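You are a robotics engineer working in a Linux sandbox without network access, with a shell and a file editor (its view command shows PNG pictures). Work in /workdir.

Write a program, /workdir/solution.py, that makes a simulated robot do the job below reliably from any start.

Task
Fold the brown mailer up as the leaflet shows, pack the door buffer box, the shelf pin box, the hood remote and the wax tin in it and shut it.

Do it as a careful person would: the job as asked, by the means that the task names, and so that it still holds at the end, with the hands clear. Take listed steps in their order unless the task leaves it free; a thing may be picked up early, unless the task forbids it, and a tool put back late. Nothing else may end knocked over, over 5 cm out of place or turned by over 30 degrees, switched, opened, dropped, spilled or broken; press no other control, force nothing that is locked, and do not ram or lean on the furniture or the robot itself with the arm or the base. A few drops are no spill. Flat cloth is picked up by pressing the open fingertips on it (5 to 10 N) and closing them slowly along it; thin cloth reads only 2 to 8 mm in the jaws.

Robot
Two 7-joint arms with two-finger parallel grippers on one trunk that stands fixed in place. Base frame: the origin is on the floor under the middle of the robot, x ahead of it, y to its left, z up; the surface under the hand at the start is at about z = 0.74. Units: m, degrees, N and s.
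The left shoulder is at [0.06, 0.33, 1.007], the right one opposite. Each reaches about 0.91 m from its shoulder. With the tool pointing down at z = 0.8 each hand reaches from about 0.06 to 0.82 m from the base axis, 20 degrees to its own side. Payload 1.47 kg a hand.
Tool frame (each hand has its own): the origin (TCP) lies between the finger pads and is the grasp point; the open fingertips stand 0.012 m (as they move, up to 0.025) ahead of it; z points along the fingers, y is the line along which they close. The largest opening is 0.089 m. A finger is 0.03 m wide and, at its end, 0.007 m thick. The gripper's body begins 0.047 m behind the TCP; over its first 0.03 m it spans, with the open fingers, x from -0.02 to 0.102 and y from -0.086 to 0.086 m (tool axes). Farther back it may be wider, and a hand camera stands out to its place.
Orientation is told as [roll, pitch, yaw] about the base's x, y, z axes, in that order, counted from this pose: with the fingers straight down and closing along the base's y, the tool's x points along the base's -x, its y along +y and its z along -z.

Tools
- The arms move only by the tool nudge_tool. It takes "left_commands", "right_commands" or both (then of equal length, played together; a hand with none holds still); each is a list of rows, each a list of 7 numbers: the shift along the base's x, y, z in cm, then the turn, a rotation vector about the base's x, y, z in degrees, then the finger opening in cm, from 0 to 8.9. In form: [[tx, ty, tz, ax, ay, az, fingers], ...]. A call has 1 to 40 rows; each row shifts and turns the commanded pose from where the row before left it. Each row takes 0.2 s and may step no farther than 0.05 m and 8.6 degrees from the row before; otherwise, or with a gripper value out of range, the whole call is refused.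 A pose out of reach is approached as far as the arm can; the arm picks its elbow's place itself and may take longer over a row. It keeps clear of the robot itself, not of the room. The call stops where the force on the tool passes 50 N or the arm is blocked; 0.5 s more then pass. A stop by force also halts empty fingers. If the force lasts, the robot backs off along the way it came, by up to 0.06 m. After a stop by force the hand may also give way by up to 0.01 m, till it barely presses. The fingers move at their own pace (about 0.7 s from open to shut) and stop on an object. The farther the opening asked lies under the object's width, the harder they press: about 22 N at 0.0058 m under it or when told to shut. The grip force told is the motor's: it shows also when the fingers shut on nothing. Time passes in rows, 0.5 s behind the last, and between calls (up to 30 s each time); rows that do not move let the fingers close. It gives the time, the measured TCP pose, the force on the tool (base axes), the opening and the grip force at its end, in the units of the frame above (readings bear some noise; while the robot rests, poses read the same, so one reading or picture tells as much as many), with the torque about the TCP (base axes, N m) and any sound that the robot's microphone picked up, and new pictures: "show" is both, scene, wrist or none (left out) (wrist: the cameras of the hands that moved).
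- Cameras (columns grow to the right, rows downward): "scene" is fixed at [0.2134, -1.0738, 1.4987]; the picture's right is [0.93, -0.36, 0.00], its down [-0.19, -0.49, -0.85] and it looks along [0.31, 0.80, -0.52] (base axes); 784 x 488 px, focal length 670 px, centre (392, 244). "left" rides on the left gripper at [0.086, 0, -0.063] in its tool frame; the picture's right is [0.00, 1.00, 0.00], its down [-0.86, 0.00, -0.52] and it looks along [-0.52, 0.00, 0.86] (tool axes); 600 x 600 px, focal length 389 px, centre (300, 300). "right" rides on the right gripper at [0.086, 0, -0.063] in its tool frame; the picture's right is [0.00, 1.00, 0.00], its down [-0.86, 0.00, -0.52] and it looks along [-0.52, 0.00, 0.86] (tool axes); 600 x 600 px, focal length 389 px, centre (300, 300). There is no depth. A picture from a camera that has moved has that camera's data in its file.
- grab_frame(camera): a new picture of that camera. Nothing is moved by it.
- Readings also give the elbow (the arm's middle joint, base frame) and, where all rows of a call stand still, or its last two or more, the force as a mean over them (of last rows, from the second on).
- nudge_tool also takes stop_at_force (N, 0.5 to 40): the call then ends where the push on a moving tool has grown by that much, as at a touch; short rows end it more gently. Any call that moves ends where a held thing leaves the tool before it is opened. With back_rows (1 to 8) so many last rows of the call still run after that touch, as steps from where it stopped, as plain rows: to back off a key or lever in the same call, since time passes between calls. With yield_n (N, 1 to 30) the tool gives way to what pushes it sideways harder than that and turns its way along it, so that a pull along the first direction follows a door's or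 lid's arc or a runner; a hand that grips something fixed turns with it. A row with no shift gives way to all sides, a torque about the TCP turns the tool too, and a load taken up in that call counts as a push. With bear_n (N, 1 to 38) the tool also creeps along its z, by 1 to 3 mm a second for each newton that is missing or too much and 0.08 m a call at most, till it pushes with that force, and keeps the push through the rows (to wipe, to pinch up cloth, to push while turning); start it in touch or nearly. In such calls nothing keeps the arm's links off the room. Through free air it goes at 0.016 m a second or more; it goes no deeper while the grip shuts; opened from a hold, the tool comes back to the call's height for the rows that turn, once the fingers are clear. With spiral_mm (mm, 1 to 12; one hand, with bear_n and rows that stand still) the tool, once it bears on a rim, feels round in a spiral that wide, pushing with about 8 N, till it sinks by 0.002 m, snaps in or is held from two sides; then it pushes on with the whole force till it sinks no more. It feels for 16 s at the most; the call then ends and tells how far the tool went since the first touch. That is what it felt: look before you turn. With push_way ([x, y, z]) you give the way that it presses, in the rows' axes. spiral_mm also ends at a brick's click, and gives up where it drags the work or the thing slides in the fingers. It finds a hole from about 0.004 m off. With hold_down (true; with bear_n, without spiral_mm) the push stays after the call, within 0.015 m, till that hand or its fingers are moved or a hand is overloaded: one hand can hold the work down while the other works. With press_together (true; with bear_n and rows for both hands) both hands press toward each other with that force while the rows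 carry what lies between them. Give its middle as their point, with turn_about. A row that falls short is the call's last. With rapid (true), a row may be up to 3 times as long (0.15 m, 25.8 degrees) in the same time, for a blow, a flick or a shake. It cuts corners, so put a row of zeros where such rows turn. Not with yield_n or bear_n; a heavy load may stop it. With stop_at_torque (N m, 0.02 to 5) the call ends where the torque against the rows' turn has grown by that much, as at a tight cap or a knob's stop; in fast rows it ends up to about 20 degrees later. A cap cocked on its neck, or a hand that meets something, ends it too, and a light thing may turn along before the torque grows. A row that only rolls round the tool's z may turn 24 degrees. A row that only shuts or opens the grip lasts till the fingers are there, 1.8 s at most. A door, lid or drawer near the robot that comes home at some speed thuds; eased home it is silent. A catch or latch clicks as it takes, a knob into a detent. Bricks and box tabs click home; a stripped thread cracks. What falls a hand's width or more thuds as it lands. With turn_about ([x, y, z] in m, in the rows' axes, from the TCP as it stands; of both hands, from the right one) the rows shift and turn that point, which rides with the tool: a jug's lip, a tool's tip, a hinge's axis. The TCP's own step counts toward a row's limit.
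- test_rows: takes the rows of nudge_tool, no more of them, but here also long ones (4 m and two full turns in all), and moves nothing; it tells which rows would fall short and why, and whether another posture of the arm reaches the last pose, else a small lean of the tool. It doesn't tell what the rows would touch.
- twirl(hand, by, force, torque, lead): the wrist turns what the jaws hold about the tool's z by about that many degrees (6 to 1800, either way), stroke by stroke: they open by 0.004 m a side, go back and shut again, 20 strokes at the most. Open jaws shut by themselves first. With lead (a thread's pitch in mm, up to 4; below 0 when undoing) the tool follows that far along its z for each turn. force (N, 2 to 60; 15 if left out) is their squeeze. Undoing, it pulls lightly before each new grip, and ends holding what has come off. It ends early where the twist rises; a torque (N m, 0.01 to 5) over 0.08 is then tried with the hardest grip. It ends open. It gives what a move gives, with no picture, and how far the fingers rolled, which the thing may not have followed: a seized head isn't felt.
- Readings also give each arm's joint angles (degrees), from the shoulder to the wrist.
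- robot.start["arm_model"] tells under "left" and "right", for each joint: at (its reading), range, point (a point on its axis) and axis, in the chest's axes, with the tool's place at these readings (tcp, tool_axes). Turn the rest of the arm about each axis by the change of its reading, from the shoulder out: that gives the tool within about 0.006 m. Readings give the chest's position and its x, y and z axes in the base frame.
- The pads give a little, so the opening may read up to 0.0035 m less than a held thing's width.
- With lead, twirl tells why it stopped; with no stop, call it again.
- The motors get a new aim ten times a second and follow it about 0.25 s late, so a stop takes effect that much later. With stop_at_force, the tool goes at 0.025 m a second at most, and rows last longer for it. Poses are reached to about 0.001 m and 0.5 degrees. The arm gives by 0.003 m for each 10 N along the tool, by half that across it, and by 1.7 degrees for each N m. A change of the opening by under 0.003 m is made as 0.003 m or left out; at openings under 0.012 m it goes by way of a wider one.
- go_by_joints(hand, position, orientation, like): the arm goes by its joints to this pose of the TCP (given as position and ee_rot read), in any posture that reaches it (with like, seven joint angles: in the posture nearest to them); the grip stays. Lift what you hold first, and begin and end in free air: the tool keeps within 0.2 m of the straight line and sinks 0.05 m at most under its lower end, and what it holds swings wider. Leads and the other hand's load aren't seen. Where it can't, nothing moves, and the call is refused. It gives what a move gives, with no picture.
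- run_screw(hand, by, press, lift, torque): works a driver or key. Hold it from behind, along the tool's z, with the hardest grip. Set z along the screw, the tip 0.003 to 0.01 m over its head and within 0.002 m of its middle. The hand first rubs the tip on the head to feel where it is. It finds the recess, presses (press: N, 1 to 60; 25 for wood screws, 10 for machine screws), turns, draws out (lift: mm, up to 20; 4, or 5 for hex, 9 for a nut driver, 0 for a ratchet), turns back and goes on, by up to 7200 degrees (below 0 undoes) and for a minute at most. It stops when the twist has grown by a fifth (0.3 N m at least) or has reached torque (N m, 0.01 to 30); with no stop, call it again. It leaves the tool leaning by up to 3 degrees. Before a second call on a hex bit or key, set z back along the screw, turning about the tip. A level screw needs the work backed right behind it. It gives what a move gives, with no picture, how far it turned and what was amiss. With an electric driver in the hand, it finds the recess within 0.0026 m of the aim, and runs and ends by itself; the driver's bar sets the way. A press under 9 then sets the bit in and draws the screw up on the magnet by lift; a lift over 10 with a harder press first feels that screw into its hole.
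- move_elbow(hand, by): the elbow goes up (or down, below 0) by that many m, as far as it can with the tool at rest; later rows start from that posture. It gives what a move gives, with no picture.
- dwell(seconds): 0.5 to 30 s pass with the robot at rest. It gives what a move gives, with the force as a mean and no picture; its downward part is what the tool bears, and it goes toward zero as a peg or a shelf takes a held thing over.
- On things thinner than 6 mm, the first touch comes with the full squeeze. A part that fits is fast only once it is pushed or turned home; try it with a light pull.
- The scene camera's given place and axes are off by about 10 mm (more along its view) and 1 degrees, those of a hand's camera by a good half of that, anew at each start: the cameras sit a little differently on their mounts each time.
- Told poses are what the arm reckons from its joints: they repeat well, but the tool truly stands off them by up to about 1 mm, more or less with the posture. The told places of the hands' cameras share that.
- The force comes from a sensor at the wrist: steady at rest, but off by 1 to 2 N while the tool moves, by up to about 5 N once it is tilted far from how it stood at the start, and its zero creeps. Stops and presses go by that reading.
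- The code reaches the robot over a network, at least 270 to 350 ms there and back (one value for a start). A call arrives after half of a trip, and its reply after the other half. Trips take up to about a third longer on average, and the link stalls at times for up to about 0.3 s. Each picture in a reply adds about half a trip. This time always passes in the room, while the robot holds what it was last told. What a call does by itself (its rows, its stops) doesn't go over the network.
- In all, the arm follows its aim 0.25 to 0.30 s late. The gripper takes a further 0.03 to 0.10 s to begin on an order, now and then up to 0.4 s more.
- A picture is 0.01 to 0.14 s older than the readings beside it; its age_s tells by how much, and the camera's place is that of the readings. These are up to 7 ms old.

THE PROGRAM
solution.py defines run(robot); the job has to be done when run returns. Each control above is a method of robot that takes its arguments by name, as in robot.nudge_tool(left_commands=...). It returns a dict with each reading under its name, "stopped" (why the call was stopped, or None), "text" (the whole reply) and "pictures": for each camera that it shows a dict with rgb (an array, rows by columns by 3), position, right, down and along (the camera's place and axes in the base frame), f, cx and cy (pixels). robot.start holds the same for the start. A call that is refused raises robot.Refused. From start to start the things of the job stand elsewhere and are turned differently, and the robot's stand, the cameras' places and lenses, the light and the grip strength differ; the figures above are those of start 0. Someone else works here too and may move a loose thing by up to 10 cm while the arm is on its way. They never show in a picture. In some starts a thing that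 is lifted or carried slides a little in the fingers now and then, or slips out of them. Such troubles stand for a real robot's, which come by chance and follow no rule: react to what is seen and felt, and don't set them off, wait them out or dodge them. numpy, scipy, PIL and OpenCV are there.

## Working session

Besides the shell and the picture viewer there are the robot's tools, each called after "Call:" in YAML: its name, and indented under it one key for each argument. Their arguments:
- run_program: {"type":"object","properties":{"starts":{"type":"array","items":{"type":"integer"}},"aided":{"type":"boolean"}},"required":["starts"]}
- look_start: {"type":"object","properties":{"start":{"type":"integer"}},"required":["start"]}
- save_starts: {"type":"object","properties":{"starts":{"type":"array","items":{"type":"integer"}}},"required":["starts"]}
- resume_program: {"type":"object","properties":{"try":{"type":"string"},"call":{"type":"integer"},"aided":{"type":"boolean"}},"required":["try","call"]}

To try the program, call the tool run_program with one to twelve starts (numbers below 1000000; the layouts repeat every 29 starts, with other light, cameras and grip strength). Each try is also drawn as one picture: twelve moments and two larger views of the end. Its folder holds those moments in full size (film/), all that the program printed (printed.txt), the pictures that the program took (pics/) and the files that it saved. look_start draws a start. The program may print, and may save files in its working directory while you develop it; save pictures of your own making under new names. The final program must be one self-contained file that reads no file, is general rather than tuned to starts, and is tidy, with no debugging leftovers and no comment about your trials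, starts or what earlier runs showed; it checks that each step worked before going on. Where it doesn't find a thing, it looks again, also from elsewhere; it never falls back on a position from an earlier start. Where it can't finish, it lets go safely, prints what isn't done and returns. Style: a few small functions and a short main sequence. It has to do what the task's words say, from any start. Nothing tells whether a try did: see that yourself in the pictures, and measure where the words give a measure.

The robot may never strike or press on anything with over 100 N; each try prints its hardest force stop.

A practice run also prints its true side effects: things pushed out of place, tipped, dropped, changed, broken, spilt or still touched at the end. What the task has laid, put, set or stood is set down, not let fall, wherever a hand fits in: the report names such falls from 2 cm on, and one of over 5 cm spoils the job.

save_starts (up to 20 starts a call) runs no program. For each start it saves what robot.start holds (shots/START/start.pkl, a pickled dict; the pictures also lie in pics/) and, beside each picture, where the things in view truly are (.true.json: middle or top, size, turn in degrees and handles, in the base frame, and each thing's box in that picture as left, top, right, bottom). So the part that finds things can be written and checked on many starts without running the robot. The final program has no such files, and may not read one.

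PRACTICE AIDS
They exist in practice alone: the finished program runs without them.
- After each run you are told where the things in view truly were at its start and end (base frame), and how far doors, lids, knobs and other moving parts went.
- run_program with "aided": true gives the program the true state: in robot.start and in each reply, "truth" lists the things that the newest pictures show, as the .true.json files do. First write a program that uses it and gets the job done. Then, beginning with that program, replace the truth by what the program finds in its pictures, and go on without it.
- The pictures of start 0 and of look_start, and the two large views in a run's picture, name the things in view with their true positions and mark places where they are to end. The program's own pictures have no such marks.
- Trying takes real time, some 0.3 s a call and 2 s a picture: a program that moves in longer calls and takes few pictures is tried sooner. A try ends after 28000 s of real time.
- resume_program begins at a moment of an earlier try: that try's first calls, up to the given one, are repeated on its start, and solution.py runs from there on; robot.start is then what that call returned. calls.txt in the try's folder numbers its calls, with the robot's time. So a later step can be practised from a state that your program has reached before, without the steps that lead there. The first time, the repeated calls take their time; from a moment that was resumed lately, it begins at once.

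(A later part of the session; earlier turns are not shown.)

```bash
cd /workdir; cat src/f_fold.py
```

```text
# ---------------------------------------------------------------- folding the walls

def against(frame, point, side, axes):
    """Shut fingertips beside a point in the card, just touching it from that side."""
    return frame.pose(point + side * (1.5 + 15 * abs(axes[:, 0] @ side) + 7 * abs(axes[:, 1] @ side)), axes)


def come_down(bot, h, pose, height=110):
    """Go over the pose with the fingertips at this height, and down to it."""
    bot.move(h, pose.at_height(height + 25), pose)


def pin_down(bot, h, pose, force=24):
    come_down(bot, h, pose.shifted(15 * UP))
    bot.hold(h, pose, force)


def on_flap(frame, h):
    return frame.pose((0, h * 203, 6), attitude(h * 90, 12, h * 90), 76)


def front_pose(frame, angle, gap=0):
    """The flank of the shut fingers lifts the front wall by its edge, then their tips push on its face."""
    lean = ramp(angle, [20, 120], [5, 14])
    axes = leaning(-90, [-lean, -ramp(angle, [40, 120], [0, 12])])
    crease, along, below = vec(-59 - gap, -48, 1.5), vec(-cos(angle), 0, sin(angle)), vec(-sin(angle), 0, -cos(angle))
    if angle >= 90 - lean:
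        return against(frame, crease + ramp(angle, [78, 130], [49, 46]) * along, below, axes)
    edge = crease + 62 * along + 1.5 * below + (ramp(angle, [0, 4, 20, 45], [0, 1, 1, 0]), 0, 0)
    return frame.pose(edge + axes[:, 2] * ramp(angle, [0, 45], [11, 14]) - 7 * vec(cos(lean), 0, sin(lean)), axes)


def fold_front(bot, scene):
    frame, start = scene.frame, max(scene.folds['front'] - 9, 0)
    park(bot, frame, {LEFT: 0, RIGHT: -90}, width=0)
    pin_down(bot, LEFT, frame.pose((28, -22, 3), attitude(0, 40, 80)), 34)
    first = front_pose(frame, start, 10)
    bot.move(RIGHT, first.shifted(frame.axes @ (0, -80, 0)).at_height(110), first.at_height(90), first)
    bot.move(RIGHT, *[front_pose(frame, a) for a in span(start, 143, 3)], step=4)
    bot.move(RIGHT, *[front_pose(frame, a, 5) for a in span(135, 70, 10)])
    bot.shift(RIGHT, frame.axes @ (-20, -60, 60))
    bot.let_up([LEFT], 60)
    scene.check(any_angle('front', 68))


def pry(bot, frame, h, edge, crease, normal, axes, force, last):
    """Lift a flat panel by the friction of one pad on its cut edge. Tells whether it came along."""
    def pad(angle, bite, low):
        return frame.pose(crease + rot(axis, angle) @ (edge - crease - bite * normal) + low * UP, axes, 60, normal)

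    def push(angle):
        return rot(axis, -angle) @ frame.axes.T @ (bot.force(h) - idle)

    axis = np.cross(edge - crease, UP)
    come_down(bot, h, pad(0, -7, 25), 100)
    idle = bot.force(h)
    low, bite = max(bot.touch(h, pad(0, -7, 0)) - 2, -4.5), 2
    bot.move(h, pad(0, -7, low))
    for _ in range(6):
        low -= push(0)[2] < 2.5
        bot.move(h, pad(0, bite, low), step=1.5)
        missing = force - push(0) @ (normal - 0.6 * UP)
        if missing < 1:
            break
        bite += np.clip(0.8 * missing, 2, 5)
    for angle in range(7, last + 1, 7):
        bite += 0.7 * (angle < 30)
        bot.move(h, *[pad(a, bite, ramp(a, [0, 20], [low, 0.5]))
                      for a in span(angle - 7, angle, 200 / np.linalg.norm(axis))[1:]])
        felt = push(angle) @ normal
        if felt < 1.5:
            break
        bite += np.clip(0.7 * (force - felt), -2, 3)
    bot.move(h, pad(angle - 4, -10, 0), step=6)
    return felt >= 1.5


def back_pose(frame, angle, gap=None):
    """One open finger behind the right wing leads the lid and the back wall over."""
    axes = leaning(-90, [ramp(angle, [15, 35], [8, 0]), -ramp(angle, [60, 130], [20, 8])])
    gap = -ramp(angle, [8, 12, 30, 45], [0, 3, 3, 0]) if gap is None else gap
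    u, z, _ = 167 * level(angle) - ramp(angle, [8, 25], [17, 22]) * level(max(angle, 90))
    return frame.pose((59 + u + gap, -120, 1.5 + z), axes, 76, (1, 0, 0))


def lift_back(bot, scene):
    """Pry the lid off the table by its wing, and push it up as far as the holding hand allows."""
    frame, start = scene.frame, scene.folds['back'] - 2
    park(bot, frame, {LEFT: 90, RIGHT: -108}, width=56)
    pin_down(bot, LEFT, frame.pose((-8, 50, 6), attitude(90, 12, 90), 56))
    if start > 4 or pry(bot, frame, RIGHT, vec(221, -117, 0), vec(59, -117, 0), level(-18),
                        leaning(-108, 6 * level(-18) + 18 * level(-108)), 6, 49):
        start = start if start > 4 else 8
        bot.move(RIGHT, *[back_pose(frame, a, 10) for a in span(start + 27, start, 14)])
        bot.move(RIGHT, back_pose(frame, start, -2), step=6)
        bot.move(RIGHT, *[back_pose(frame, a) for a in span(start + 2, 82, 2)])
        bot.move(RIGHT, *[back_pose(frame, a) for a in span(75, 30, 8)], step=25)
    bot.shift(RIGHT, frame.axes @ (5, -30, 70))
    bot.let_up([LEFT], 60)
    lying = [{**each, 'floor': 0} for each in any_angle('back', 33)]
    tipped_onto_lid = [{'back': angle, 'floor': angle} for angle in (10, 16, 22)]
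    scene.check(lying + tipped_onto_lid, [{'lid': 1}])


def fold_back(bot, scene):
    frame, start = scene.frame, scene.folds['back']
    park(bot, frame, {LEFT: 90, RIGHT: -90}, width=76)
    pin_down(bot, LEFT, on_flap(frame, LEFT))
    first = back_pose(frame, start - 3, 8)
    bot.move(RIGHT, first.shifted(frame.axes @ (0, -60, 70)), first.shifted(50 * UP), first)
    bot.move(RIGHT, *[back_pose(frame, a) for a in span(start, 149, 5)])
    bot.move(RIGHT, *[back_pose(frame, a) for a in span(140, 60, 8)], step=25)
    bot.shift(RIGHT, frame.axes @ (0, -100, 0))
    bot.let_up([LEFT], 60)
    scene.check(any_angle('back', 69), [{'floor': 0}])


def back_ear_pose(frame, s, wall, angle, gap=0):
    """The hand lies low beside the ear, under the wing, and stands up as it comes in."""
    angles, tilt = [20, 45, 70, 90, 115, 140, 165], rot((0, 1, 0), 90 - wall)
    axes = attitude(s * ramp(angle, angles, [0, 30, 60, 85, 90, 90, 90]),
                    ramp(angle, angles, [45, 42, 36, 24, 16, 16, 22]),
                    s * ramp(angle, angles, [90, 112, 120, 125, 150, 180, 180]))
    behind = level(s * angle)
    point = tilt @ (40 * level(s * (angle + 90)) + ramp(angle, [-15, 20, 70], [32, 22, 14]) * UP)
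    return against(frame, point + (59, s * 95, 1.5) + gap * behind, tilt @ behind, axes)


def front_ear_pose(frame, s, wall, angle, gap=0):
    """The upright hand turns with the ear, whose wall first stands up under the push and then leans back."""
    wall = ramp(angle, [0, 25, 70, 100], [wall, 88, 88, 62])
    point = rot((0, 1, 0), wall - 90) @ (ramp(angle, [40, 80, 125, 150], [38, 34, 34, 38]) * level(s * (90 - angle))
                                         + ramp(angle, [80, 100], [56, 18]) * UP)
    u, v, _ = point + (-59, s * 95, 0) + (16.5 + gap) * level(s * (180 - angle))
    return frame.pose((u, v, 25), attitude(-s * angle))


def fold_ears(bot, scene, s):
    frame, folds = scene.frame, scene.folds
    park(bot, frame, {s: 0, -s: -s * 90}, width=0)
    pin_down(bot, -s, on_flap(frame, -s))
    if folds['back ear', s] < 65:
        pose, start = partial(back_ear_pose, frame, s, folds['back']), folds['back ear', s] - 15
        outside = pose(start, 8).shifted(frame.axes @ (10, s * 70, 60))
        bot.move(s, outside.at_height(110), outside, pose(start, 8))
        bot.move(s, *map(pose, [*span(start, 162, 5), *span(150, 70, 8)]))
        bot.shift(s, frame.axes @ (0, s * 40, 60))
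    if folds['front ear', s] < 65:
        pose, start = partial(front_ear_pose, frame, s, folds['front']), folds['front ear', s]
        bot.move(s, bot.aim[s].at_height(110), pose(start, 14).at_height(110), pose(start, 14))
        bot.move(s, *map(pose, [*span(start, 162, 5), *span(150, 70, 8)]))
        bot.shift(s, frame.axes @ (0, s * 20, 90))
    bot.let_up([-s], 60)
    scene.check(any_angle('front', folds['front']), any_angle('back', folds['back']),
                any_angle(('back ear', s), 82), any_angle(('front ear', s), 82))
    if np.linalg.norm(scene.frame.origin - frame.origin) > 10:  # it slid, and a half-folded ear hardly shows
        scene.folds.update({(ear, s): min(scene.folds[ear, s], 20) for ear in ('back ear', 'front ear')})


# ---------------------------------------------------------------- rolling the side walls in

def flap_point(outer, top, inner, along):
    """How far out from the side's crease, and how high, a point on the inner wall's back lies."""
    return (63.1 * level(outer) + 6.7 * level(top) + along * level(inner) + 1.5 * level(inner - 90))[:2] + (0, 1.5)


def shut_at(frame, s, out, z):
    """Shut fingertips with their inner face this far out from the side's crease."""
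    return frame.pose((-8, s * (105.3 + out), z), attitude(180))


def astride(frame, s, out, z, width, lean=0):
    """Open fingers astride the side wall, the inner one this far out from its crease."""
    return frame.pose((-8, s * (98.3 + out), z), attitude(180, lean, s * 90), width, (0, -s, 0))


def raising_pose(frame, s, angle, shut, gap=0):
    """The outer finger's pad, or the shut fingers, wedge the flap up by its end and then push on its back."""
    outer = ramp(angle, [22, 67, 94, 136], [0, 14, 45, 92])
    out, z = flap_point(outer, outer + ramp(angle, [22, 67], [0, 10]), angle, 60.4) - 16.4 * level(max(angle, 77))[:2]
    out += gap + 7 * shut - ramp(angle, [20, 28, 70, 100], [5, 8, 8, 0])
    return frame.pose((-5, s * (98.3 + out), z), attitude(180, 13, s * 90),
                      0 if shut else ramp(angle, [40, 80], [60, 26]), (0, s, 0))


def push_ears_in(bot, frame, s):
    """A rising side flap jams under the ears of upright walls if they stick out."""
    come_down(bot, s, shut_at(frame, s, 40, 28), 100)
    bot.move(s, shut_at(frame, s, -12, 28), shut_at(frame, s, 40, 28), step=12)


def raise_flap(bot, frame, s, angle):
    """Pry a side flap off the table, unless it is off, and push it over. Tells whether it came along."""
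    out, up = level(s * 90), angle > 45
    if angle < 15 and not pry(bot, frame, s, 228.5 * out, 165.5 * out, out, attitude(180, 6, s * 90), 7.5, 63):
        return False
    start = min(angle, 85) if up else 20
    first = raising_pose(frame, s, start, up, 28 if up else 17)
    bot.move(s, first.at_height(bot.aim[s].at[2] - TABLE), first)
    bot.move(s, *[raising_pose(frame, s, a, up) for a in span(start, 136, 4)], step=8)
    back_over = [astride(frame, s, out, 122, bot.aim[s].width) for out in (20, 105)]
    bot.move(s, *back_over, shut_at(frame, s, 90, 79), step=20)
    return True


def rolling_pose(frame, s, angle):
    out, z = flap_point(90, ramp(angle, [185, 215], [155, 180]), angle, ramp(angle, [185, 215, 245], [37, 44, 55]))
    return astride(frame, s, out, z, 2 - out, ramp(angle, [185, 215], [13, 0]))


def drawing_pose(frame, h, depth, wall, press):
    """Open fingertips on the bevels of two ears, this far from their walls, which stand at this angle."""
    u, z, _ = rot(UP, wall) @ (73.9 - 0.53 * depth, depth, 0)
    tips = (0, h * ramp(wall, [60, 90], [100, 92]), z + 1.5)
    return pressed(h, frame.pose(tips, attitude(h * 90), min(104 + 2 * u, OPEN)), press)


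def draw_ears(bot, frame, h, *stations):
    """Bear on two ears and close the fingers. The grip is quicker than the arm, so it is told a row late."""
    top = drawing_pose(frame, h, *stations[0][:2], 0)
    way = [drawing_pose(frame, h, *each) for a, b in zip(stations, stations[1:])
           for each in np.linspace(a, b, int(np.abs(np.subtract(a, b)).sum() / 2))]
    bot.move(h, bot.aim[h].shifted(25 * UP), top.shifted(20 * UP))
    bot.touch(h, top)
    bot.move(h, way[0], *[pose.opened(before.width) for before, pose in zip(way, way[1:])], way[-1])


def see_walls(bot, h, mailer):
    """The mailer as the hand that holds its ears sees it, and the angles of its front and back walls."""
    views = [bot.view(h)]
    for name in ('front', 'back'):
        mailer = choose_folds(views, mailer, any_angle(name, 87, 80))
    mailer, _ = fit_mailer(views, mailer, ['front', 'back'])
    return mailer, mailer.folds['front'], mailer.folds['back']


def ease_walls(bot, h, mailer):
    """A side wall that rolls in drags the front wall inward and jams on it, unless that starts short of upright:
    rock the hand that holds the ears off it till it does. Tells whether both walls are seen to stand right."""
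    for _ in range(6):
        mailer, front, back = see_walls(bot, h, mailer)
        if front < 87.3 or back < 84:
            return min(front, back) >= 84
        rock, aim = min(0.55 * (front - 86), 2.5), bot.aim[h]
        eased = aim.rocked(rot(mailer.frame.axes[:, 1], rock)).shifted(mailer.frame.axes @ (-1.5, 0, 0.12 * rock))
        bot.move(h, eased.opened(aim.width + 3), step=1.5)
    return False


def stand_walls_up(bot, scene, h):
    """Draw the front and back walls in by their ears, shifting toward one that lags: a side wall only rolls in
    between upright ones. Tells whether they are seen to be held so."""
    draw_ears(bot, scene.frame, h, (44, 54, 2), (44, 84, 3))
    (mailer, _, _), shift = see_walls(bot, h, scene.mailer), -0.5
    for _ in range(4):
        draw_ears(bot, Frame(*mailer.frame.world((shift, 0, 0))[:2], mailer.frame.yaw), h,
                  (33, 66, 3), (38, 88, 4.5), (43, 92, 4.5))
        mailer, front, back = see_walls(bot, h, mailer)
        if ease_walls(bot, h, mailer):
            return True
        shift += np.clip((front - back) / 4, -2, 2)
    return False


def iron_top(bot, frame, s):
    """Push the flap upright, crease its top over the ears and open the fingers astride it.
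    Tells whether the top came down flat."""
    bot.move(s, shut_at(frame, s, 90, 79))
    bot.move(s, *[shut_at(frame, s, *at) for at in ((-2, 79), (-8, 75), (-14, 70), (-16, 66))], step=5)
    bot.move(s, pressed(s, shut_at(frame, s, -19, 66), 11), step=3)
    flat = 60 < frame.local(bot.tip(s))[2] < 67.5
    bot.move(s, shut_at(frame, s, -15, 65), step=6)
    if flat:
        bot.move(s, astride(frame, s, -30, 70, 70), astride(frame, s, -30, 69, 70, 13), step=6, turn=4)
    return flat


def catch_flap(bot, frame, s):
    """Stand a flap that has been rolled before up again, between the open fingers."""
    above, *way = [frame.pose((-8, s * (98.3 + out), z), attitude(180, 20, s * 90), 80, (0, s, 0))
                   for out, z in ((65, 110), (65, 40), (30, 50), (2, 54))]
    bot.move(s, above)
    return bot.move(s, *way, step=8)


def roll_in(bot, frame, s):
    """Lead the inner wall down, squeeze it to the outer one, draw its tabs into their slots and press them home.
    Tells whether they clicked."""
    clicks = bot.clicks
    bot.move(s, *[rolling_pose(frame, s, a) for a in span(185, 245, 6)], step=6, turn=4)
    bot.move(s, *[astride(frame, s, out, 14.5, width) for out, width in ((-18, 20), (-12, 14), (-3, 0))], step=3)
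    thickness, squeezing = bot.grip(s, 0), bot.aim[s]
    if thickness < 11:
        bot.move(s, pressed(s, squeezing, 10), step=2)
        bot.move(s, pressed(s, squeezing, 3), step=3)
    bot.grip(s, thickness + 35)
    bot.shift(s, 112 * UP)
    if thickness < 11:
        bot.grip(s, 0)
        bot.move(s, shut_at(frame, s, -10, 80))
        bot.move(s, shut_at(frame, s, -10, 67), step=4)
        bot.move(s, pressed(s, shut_at(frame, s, -10, 66), 20), step=4)
        bot.move(s, pressed(s, bot.aim[s], np.clip((38 - bot.force(s)[2]) / 1.4, 0, 9)), step=4)
        bot.let_up([s], 60)
    return bot.clicks > clicks


def flap_angle(scene, s):
    return sum(scene.folds[name, s] for name in ('outer', 'top', 'inner'))


def roll_till_it_clicks(bot, scene, s, second):
    return roll_in(bot, scene.frame, s) or any(
        (second or ease_walls(bot, -s, scene.mailer)) and catch_flap(bot, scene.frame, s)
        and roll_in(bot, scene.frame, s) for _ in range(2))


def fold_side(bot, scene, s):
    """The other hand holds the floor and then the other ears; or, once it is there, the other side wall."""
    def shaped(outer, top, inner):
        return {**{name: folds[name] for name in ('front', 'back')},
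                ('outer', s): outer, ('top', s): top, ('inner', s): inner}

    frame, folds, second = scene.frame, scene.folds, flap_angle(scene, -s) > 250
    rolled_before, sprung = folds['inner', s] > 45, shaped(48, 45, 61)
    home = {**shaped(90, 90, 90), 'front': 90, 'back': 90, ('front ear', s): 89, ('back ear', s): 89}
    choices = [sprung, home] if rolled_before else [
        shaped(*each) for each in ((45, 10, 22), (50, 35, 22), (15, 5, 30), (0, 0, 22), (0, 0, 0))]
    park(bot, frame, {s: 180, -s: -s * 90}, width=30)
    pin_down(bot, -s, frame.pose((-6, -s * 95, 66), attitude(-s * 90)) if second
             else frame.pose((0, -s * 35, 6), attitude(-s * 90, 24, -s * 90), 30))
    if folds['front'] > 75 and folds['outer', s] < 22:
        push_ears_in(bot, frame, s)
    if folds['outer', s] > 30 or raise_flap(bot, frame, s, flap_angle(scene, s)):
        if not second:
            bot.let_up([-s], 90)
        if (second or stand_walls_up(bot, scene, -s)) and (catch_flap if rolled_before else iron_top)(bot, frame, s):
            choices = [home] if roll_till_it_clicks(bot, scene, s, second) else [sprung, home]
    bot.let_up([s], 60)
    bot.let_up([-s], 50)
    scene.check(choices)
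```

```bash
cd /workdir; cat src/d_scene.py src/e_things.py
```

```text
# ---------------------------------------------------------------- keeping track

# Where the right hand looks from: its fingertips, its camera's azimuth and its lean toward that.
SURVEY = [((395, -230, 410), 165, 12), ((620, -170, 280), 0, 0), ((560, -114, 305), -90, 0)]
OTHER_LOOKS = [((560, -420, 300), -90, 0), ((640, -300, 300), 180, 0), ((480, -380, 280), 0, 0)]


def look_poses(look):
    (x, y, z), camera, lean = look
    return {h: BASE.pose((x, -h * y, z), attitude(-h * camera, lean, -h * camera), OPEN) for h in BOTH}


def both_views(bot):
    """Pictures from both hands, which are in free air. An elbow that has wandered off is brought back first."""
    for h in BOTH:
        if abs(bot.read(h, 'joint angles')[2]) > 20:
            bot.jump(h, bot.aim[h])
    return [bot.view(h) for h in BOTH]


def views_from(bot, poses):
    high = {h: bot.aim[h].at_height(max(bot.aim[h].at[2] - TABLE, 260)) for h in poses}
    bot.travel({h: [high[h], pose] for h, pose in poses.items()})
    return both_views(bot)


def park(bot, frame, cameras, height=130, width=None):
    """Take the hands up and out beside the mailer, and turn their cameras to these azimuths there."""
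    stops = {}
    for h, camera in cameras.items():
        aim = bot.aim[h]
        goal = Pose(frame.world((-15, h * 255, height)), frame.axes @ attitude(camera),
                    aim.width if width is None else width)
        risen = aim.at_height(max(aim.at[2] - TABLE, 130))
        stops[h] = [risen, risen._replace(at=vec(*goal.at[:2], risen.at[2]),
                                          axes=attitude(-h * roll_of(h, aim.axes))), goal]
    bot.travel(stops)


def any_angle(name, expected, most=110):
    """Choices for a crease: the expected angle first."""
    return [{name: angle} for angle in (expected, *range(0, most + 1, 8))]


class Scene:
    """What is known of the table, the mailer and the things."""

    def __init__(self, bot):
        self.bot = bot
        for h, pose in look_poses(SURVEY[0]).items():
            bot.grip(h, OPEN)
            bot.jump(h, pose)
        views = []
        for look in SURVEY + OTHER_LOOKS:
            views += views_from(bot, look_poses(look))
            if len(views) >= 2 * len(SURVEY):
                self.mailer, seen = fit_mailer(views, search_mailer(views, {}), calibrate=True,
                                               reaches=(24, 16, 10, 6, 4, 3, 3))
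                self.things = {name: search_thing(name, views, DESK) for name in KINDS}
                if seen > 0.5 and all(self.things.values()):
                    break
        else:
            raise Failed('the mailer and the four things were not all found')
        bare = bare_table(views)
        self.edge = near_edge(bare)
        covered = sum(DESK.footprint(each) for each in (self.mailer, *self.things.values()))
        self.table = bare | (distance_from(covered) < 25) & (self.edge.local(DESK.points)[..., 0] > 0)
        self.goal = work_place(self)

    @property
    def frame(self):
        return self.mailer.frame

    @property
    def folds(self):
        return self.mailer.folds

    @property
    def is_box(self):
        return self.folds['outer', LEFT] > 80

    def check(self, *choices):
        """Look at the mailer from both sides; measure its place, and its creases among these choices."""
        height = 340 if self.is_box else 250
        for turn in (0, 45, -45):
            beside = Frame(*self.frame.world(MIDDLE / 2)[:2], self.edge.yaw)
            park(self.bot, beside, {h: h * (90 + turn) for h in BOTH}, height, OPEN)
            views = both_views(self.bot)
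            mailer = Mailer(self.frame, {**self.folds, **{k: v for each in choices for k, v in each[0].items()}})
            for _ in range(3):
                for each in choices:
                    mailer = choose_folds(views, mailer, each)
                loose = [name for name, angle in mailer.folds.items() if angle]
                mailer, seen = fit_mailer(views, slide_mailer(views, mailer), loose)
            if seen > 0.4:
                self.mailer = mailer
                return seen
        raise Failed('the mailer is not as it should be')

    def in_box(self, thing):
        u, v, _ = self.frame.local(thing.frame.origin)
        return abs(u) < 50 and abs(v) < 85 and self.is_box

    def search(self, name, likely=None):
        """Look for a thing from one place after another; a faint match counts only if there is no other."""
        for look in SURVEY[::-1] + OTHER_LOOKS:
            views = views_from(self.bot, look_poses(look))
            for other, thing in self.things.items():
                if other != name and not thing.floor:
                    self.things[other] = search_thing(other, views, around(thing.frame, 180, 3)) or thing
            thing = search_thing(name, views, DESK)
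            if thing:
                likely = Thing(name, thing.frame, 3 * self.in_box(thing))
                break
        if likely is None:
            raise Failed(f'the {name} was not found')
        self.things[name] = likely
        self.check()


def distance_from(mask):
    return cv2.distanceTransform(np.uint8(mask == 0), cv2.DIST_L2, 5) * DESK.step


def until(done, step, what, tries=3):
    """Repeat the step till it is seen to be done."""
    for _ in range(tries):
        if done():
            return
        step()
    if not done():
        raise Failed(f'{what} did not work')


# ---------------------------------------------------------------- handling the things

LANE = 280  # this far beside the mailer's middle a hand can turn without meeting the standing lid


def reach_of(h, point):
    return np.linalg.norm((point - shoulder(h))[..., :2], axis=-1)


def side_of(scene, thing):
    return LEFT if thing.frame.y > scene.frame.world(MIDDLE)[1] else RIGHT


def grasp_of(h, thing, height=4):
    """The pose that takes the thing: across its width, or leaning back from it where it lies far off."""
    at = thing.frame.origin
    away, lean = azimuth_of(at - shoulder(h)), ramp(reach_of(h, at), [FAR, 700, 820, 860], [0, 10, 26, 34])
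    if thing.round:
        camera, width = away if lean else h * 90, thing.width
    elif lean:
        quarters = round((away - thing.frame.yaw) / 90)
        camera, width = thing.frame.yaw + 90 * quarters, (thing.width, thing.length)[quarters % 2]
        lean /= np.sqrt(cos(camera - away))
    else:
        camera, width = -h * (-135 + (-h * thing.frame.yaw + 135) % 180), thing.width
    return BASE.pose(vec(*at[:2], thing.floor + height + 13 * sin(lean)), attitude(camera, lean, camera + 180), width)


def lane(scene, h, pose, height):
    """The pose moved out beside the mailer, where the hand passes the standing lid."""
    u, v, _ = scene.frame.local(pose.at)
    if scene.folds['back'] > 45:
        v = h * max(h * v, LANE)
    return pose._replace(at=scene.frame.world((u, v, height)))


def crowded(scene, thing):
    """Whether the thing lies too near the box or its lid for the hand to take it."""
    u, v, _ = scene.frame.local(thing.frame.origin)
    return scene.folds['back'] > 45 and (np.hypot(u - 59, max(abs(v) - 141, 0)) < 108 or abs(u) < 90 and abs(v) < 185)


def hemmed_in(scene, h, thing):
    """Whether another thing lies where a finger has to come down."""
    _, axes, width = grasp_of(h, thing)
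    fingers = thing.frame.origin + [axes @ (x, s * (width / 2 + 18), 0) for x in (-9, 9) for s in BOTH]
    return any((abs(other.frame.local(fingers)[:, :2]) < vec(other.length, other.width) / 2 + 8).all(1).any()
               for other in scene.things.values() if other is not thing)


def hover_over(bot, scene, h, name):
    """Go over the thing and look at it, till it is seen where it was expected. Tells whether it was."""
    for height in (140, 70, 70, 70):
        before = scene.things[name]
        if crowded(scene, before):
            break
        hover = grasp_of(h, before).opened(OPEN).shifted(height * UP)
        bot.travel({h: [lane(scene, h, hover, 170), hover] if height > 70 else [hover]})
        thing = search_thing(name, [bot.view(h)], around(before.frame, 180, 3))
        if thing is None:
            break
        scene.things[name] = thing
        if height == 70 and np.linalg.norm(thing.frame.origin - before.frame.origin) < 15:
            return True
    return False


def leave(bot, scene, h):
    """Take the empty hand up from a thing on the table and back beside the mailer."""
    risen = bot.aim[h].at_height(170)
    bot.travel({h: [risen, lane(scene, h, risen, 170)]})


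def slide(bot, h, thing, by, attitudes):
    """Slide the thing under a fingertip that bears lightly on its top, from one attitude to another."""
    middle = BASE.local(thing.frame.origin) + (thing.floor + KINDS[thing.name].height + 4) * UP
    top, end = BASE.pose(middle, attitudes[0]), BASE.pose(middle + by, attitudes[1])
    bot.move(h, top.at_height(bot.aim[h].at[2] - TABLE), top.shifted(70 * UP))
    if bot.move(h, top.shifted(8 * UP), stop_at_force=3):
        height = bot.touch(h, top)
        bot.move(h, *4 * [bot.aim[h]], end.shifted(height * UP), step=6, turn=3, bear_n=4, push_way=[0, 0, -1])
    bot.let_up([h], 110)


def pull_out(bot, scene, h, thing):
    """Draw a thing away from the box, the hand leaning clear of the wall and the wing."""
    frame = scene.frame
    u, v, _ = frame.local(thing.frame.origin)
    park(bot, frame, {h: h * 90}, 190, 0)
    slide(bot, h, thing, frame.axes @ (0, h * (LANE - 15) - v, 0),
          2 * [frame.axes @ attitude(h * 90, 25, h * (105 if u < 59 else 70))])


def draw_apart(bot, scene, h, thing):
    """Slide a thing away from a neighbour that leaves the fingers no room."""
    spot = free_spot(scene, h, thing, work_zone(scene.frame, scene.goal))
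    slide(bot, h, thing, spot - thing.frame.origin, 2 * [grasp_of(h, thing).axes])


def close_on(bot, h, grasp):
    """Come down round a thing and grip it. Tells whether the fingers hold something of its width."""
    wide = grasp.opened(min(grasp.width + 24, OPEN))
    bot.travel({h: [wide.shifted(28 * UP)]})
    if bot.move(h, wide, step=5, stop_at_force=8) and abs(bot.grip(h, grasp.width - 7) - grasp.width + 1) < 3.5:
        return True
    bot.grip(h, wide.width)
    return False


def pick(bot, scene, name, height=4):
    """Close a hand on the thing. Gives that hand and the thing as it lay."""
    for _ in range(6):
        h = side_of(scene, scene.things[name])
        if crowded(scene, scene.things[name]):
            pull_out(bot, scene, h, scene.things[name])
        elif hover_over(bot, scene, h, name):
            thing = scene.things[name]
            if hemmed_in(scene, h, thing):
                draw_apart(bot, scene, h, thing)
            elif close_on(bot, h, grasp_of(h, thing, height)):
                return h, thing
        leave(bot, scene, h)
        scene.search(name)
    raise Failed(f'the {name} could not be taken')


def holds(bot, h):
    return bot.pose(h).width > bot.aim[h].width + 2


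def lower(bot, h, pose):
    """Lower what the hand holds till it stands. Tells how high above the pose that was."""
    bot.move(h, pose.shifted(-5 * UP), step=4, stop_at_force=3)
    return bot.pose(h).at[2] - pose.at[2]


def room_for(thing, blocked):
    """For each cell of DESK, how far the thing would lie from the blocked cells if it were there."""
    stamp = around(BASE, 48, DESK.step).footprint(Thing(thing.name, Frame(0, 0, thing.frame.yaw)))
    return distance_from(cv2.dilate(np.uint8(blocked), stamp))


def free_spot(scene, h, thing, zone):
    """The nearest place on the hand's side where the thing is out of the way and easy to take."""
    others = sum(DESK.footprint(other) for other in scene.things.values() if other.name != thing.name)
    room = np.min([room_for(thing, zone) - 11, room_for(thing, ~scene.table), room_for(thing, others) - 12,
                   FAR - 10 - reach_of(h, DESK.points), h * scene.goal.local(DESK.points)[..., 1]], 0)
    if room.max() <= 0:
        raise Failed(f'there is no room for the {thing.name}')
    way = np.linalg.norm(DESK.points - thing.frame.origin, axis=2)
    cost = np.where(room > 0, way - 30 * np.minimum(room, 19), np.inf)
    return DESK.points[np.unravel_index(cost.argmin(), cost.shape)]


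def put_aside(bot, scene, h, thing, zone):
    """Carry the thing that the hand has closed on to a free spot."""
    name, spot = thing.name, free_spot(scene, h, thing, zone)
    goal = bot.aim[h].shifted(spot - thing.frame.origin)
    if bot.move(h, bot.aim[h].shifted(24 * UP), goal.shifted(24 * UP), goal.shifted(8 * UP), step=25) and holds(bot, h):
        lower(bot, h, goal)
    bot.grip(h, min(goal.width + 27, OPEN))
    bot.shift(h, 40 * UP)
    scene.things[name] = Thing(name, Frame(*(spot + bot.aim[h].at - goal.at)[:2], thing.frame.yaw))
    found = hover_over(bot, scene, h, name)
    leave(bot, scene, h)
    if not found:
        scene.search(name)


def in_the_way(scene, zone):
    """The names of the things that lie in the zone or too far off."""
    return [name for name, thing in scene.things.items() if not thing.floor and (
        distance_from(zone)[DESK.footprint(thing) > 0].min() < 7
        or reach_of(side_of(scene, thing), thing.frame.origin) > FAR)]


def clear_away(bot, scene, goal):
    zone = work_zone(scene.frame, goal)
    until(lambda: not in_the_way(scene, zone),
          lambda: put_aside(bot, scene, *pick(bot, scene, in_the_way(scene, zone)[0]), zone), 'making room', 10)


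# ---------------------------------------------------------------- bringing the blank to the table's edge

CREEP = 1.2  # fingertips that drag the card go this much farther than it does


def work_place(scene):
    """Where the blank is folded: square to the table, its front wall over the edge and its lid in reach."""
    edge = scene.edge
    u = np.clip(510 - edge.x, 52, 95)
    right_end = edge.local(DESK.points[scene.table])[:, 1].min()
    v = np.clip(edge.local(scene.frame.origin)[1], max(right_end + LANE + 65, -60), 50)
    return Frame(*edge.world((u, min(v, ramp(edge.x + u, [490, 510, 540], [50, 0, -100])), 0))[:2], edge.yaw)


def stroke(frame, goal, share=1.0):
    """Where the blank is after this share of one stroke toward the goal."""
    yaw = frame.yaw + share * np.clip(wrap(goal.yaw - frame.yaw), -50, 50)
    middle = (1 - share) * frame.world(MIDDLE) + share * goal.world(MIDDLE)
    return Frame(*(middle - rot(UP, yaw) @ MIDDLE)[:2], yaw)


def work_zone(frame, goal):
    """The cells of DESK that the blank sweeps on its way, and those that the hands need round it."""
    u, v, _ = np.moveaxis(goal.local(DESK.points), 2, 0)
    zone = (abs(u) < 35) & (abs(v) < 320) | (abs(u - 255) < 60) & (abs(v + 130) < 40)
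    zone |= np.hypot(u - 59, np.maximum(abs(v) - 141, 0)) < 85
    for _ in range(4):
        for share in np.linspace(0, 1, 20):
            zone |= DESK.footprint(Mailer(stroke(frame, goal, share))) > 0
        frame = stroke(frame, goal)
    return zone


def in_place(scene):
    u, v, _ = scene.goal.local(scene.frame.origin)
    return -8 < u < 6 and abs(v) < 10 and abs(wrap(scene.frame.yaw - scene.goal.yaw)) < 2.5


def drag_points(scene):
    """For each hand the middle of a small flap that stays on the table, in reach and well to its side."""
    frames = [stroke(scene.frame, scene.goal, share) for share in (0, CREEP / 2, CREEP)]
    spots = [vec(u, s * v, 0) for u, v in ((-90, 120), (0, 130), (0, 198), (90, 120), (185, 112)) for s in BOTH]

    def margin(pair):
        left, right = (np.array([frame.world(spot) for frame in frames]) for spot in pair)
        return min(*(left - right)[:, 1] / 2 - 80, *scene.edge.local(np.r_[left, right])[:, 0],
                   *730 - reach_of(LEFT, left), *730 - reach_of(RIGHT, right))

    return dict(zip(BOTH, max(permutations(spots, 2), key=margin)))


def drag(bot, scene):
    """Slide the blank under two fingertips by one stroke."""
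    clear_away(bot, scene, scene.goal)
    points = drag_points(scene)

    def pose(h, share, z=0):
        point = stroke(scene.frame, scene.goal, share).world(points[h])
        return BASE.pose(BASE.local(point) + (z + 7) * UP, attitude(h * 90, 15, h * 100))

    bot.travel({h: [pose(h, 0).at_height(bot.aim[h].at[2] - TABLE), pose(h, 0, 20)] for h in BOTH})
    heights = {h: bot.touch(h, pose(h, 0)) for h in BOTH}
    count = int(max(np.linalg.norm(pose(h, CREEP).at - pose(h, 0).at) for h in BOTH) / 7) + 2
    shares = [0, 0, 0, 0, *np.linspace(0, CREEP, min(count, 35))]
    bot.move_both({h: [pose(h, k, heights[h]) for k in shares] for h in BOTH}, bear_n=9)
    bot.let_up(BOTH, 60)
    scene.mailer = Mailer(stroke(scene.frame, scene.goal))
    scene.check()
```

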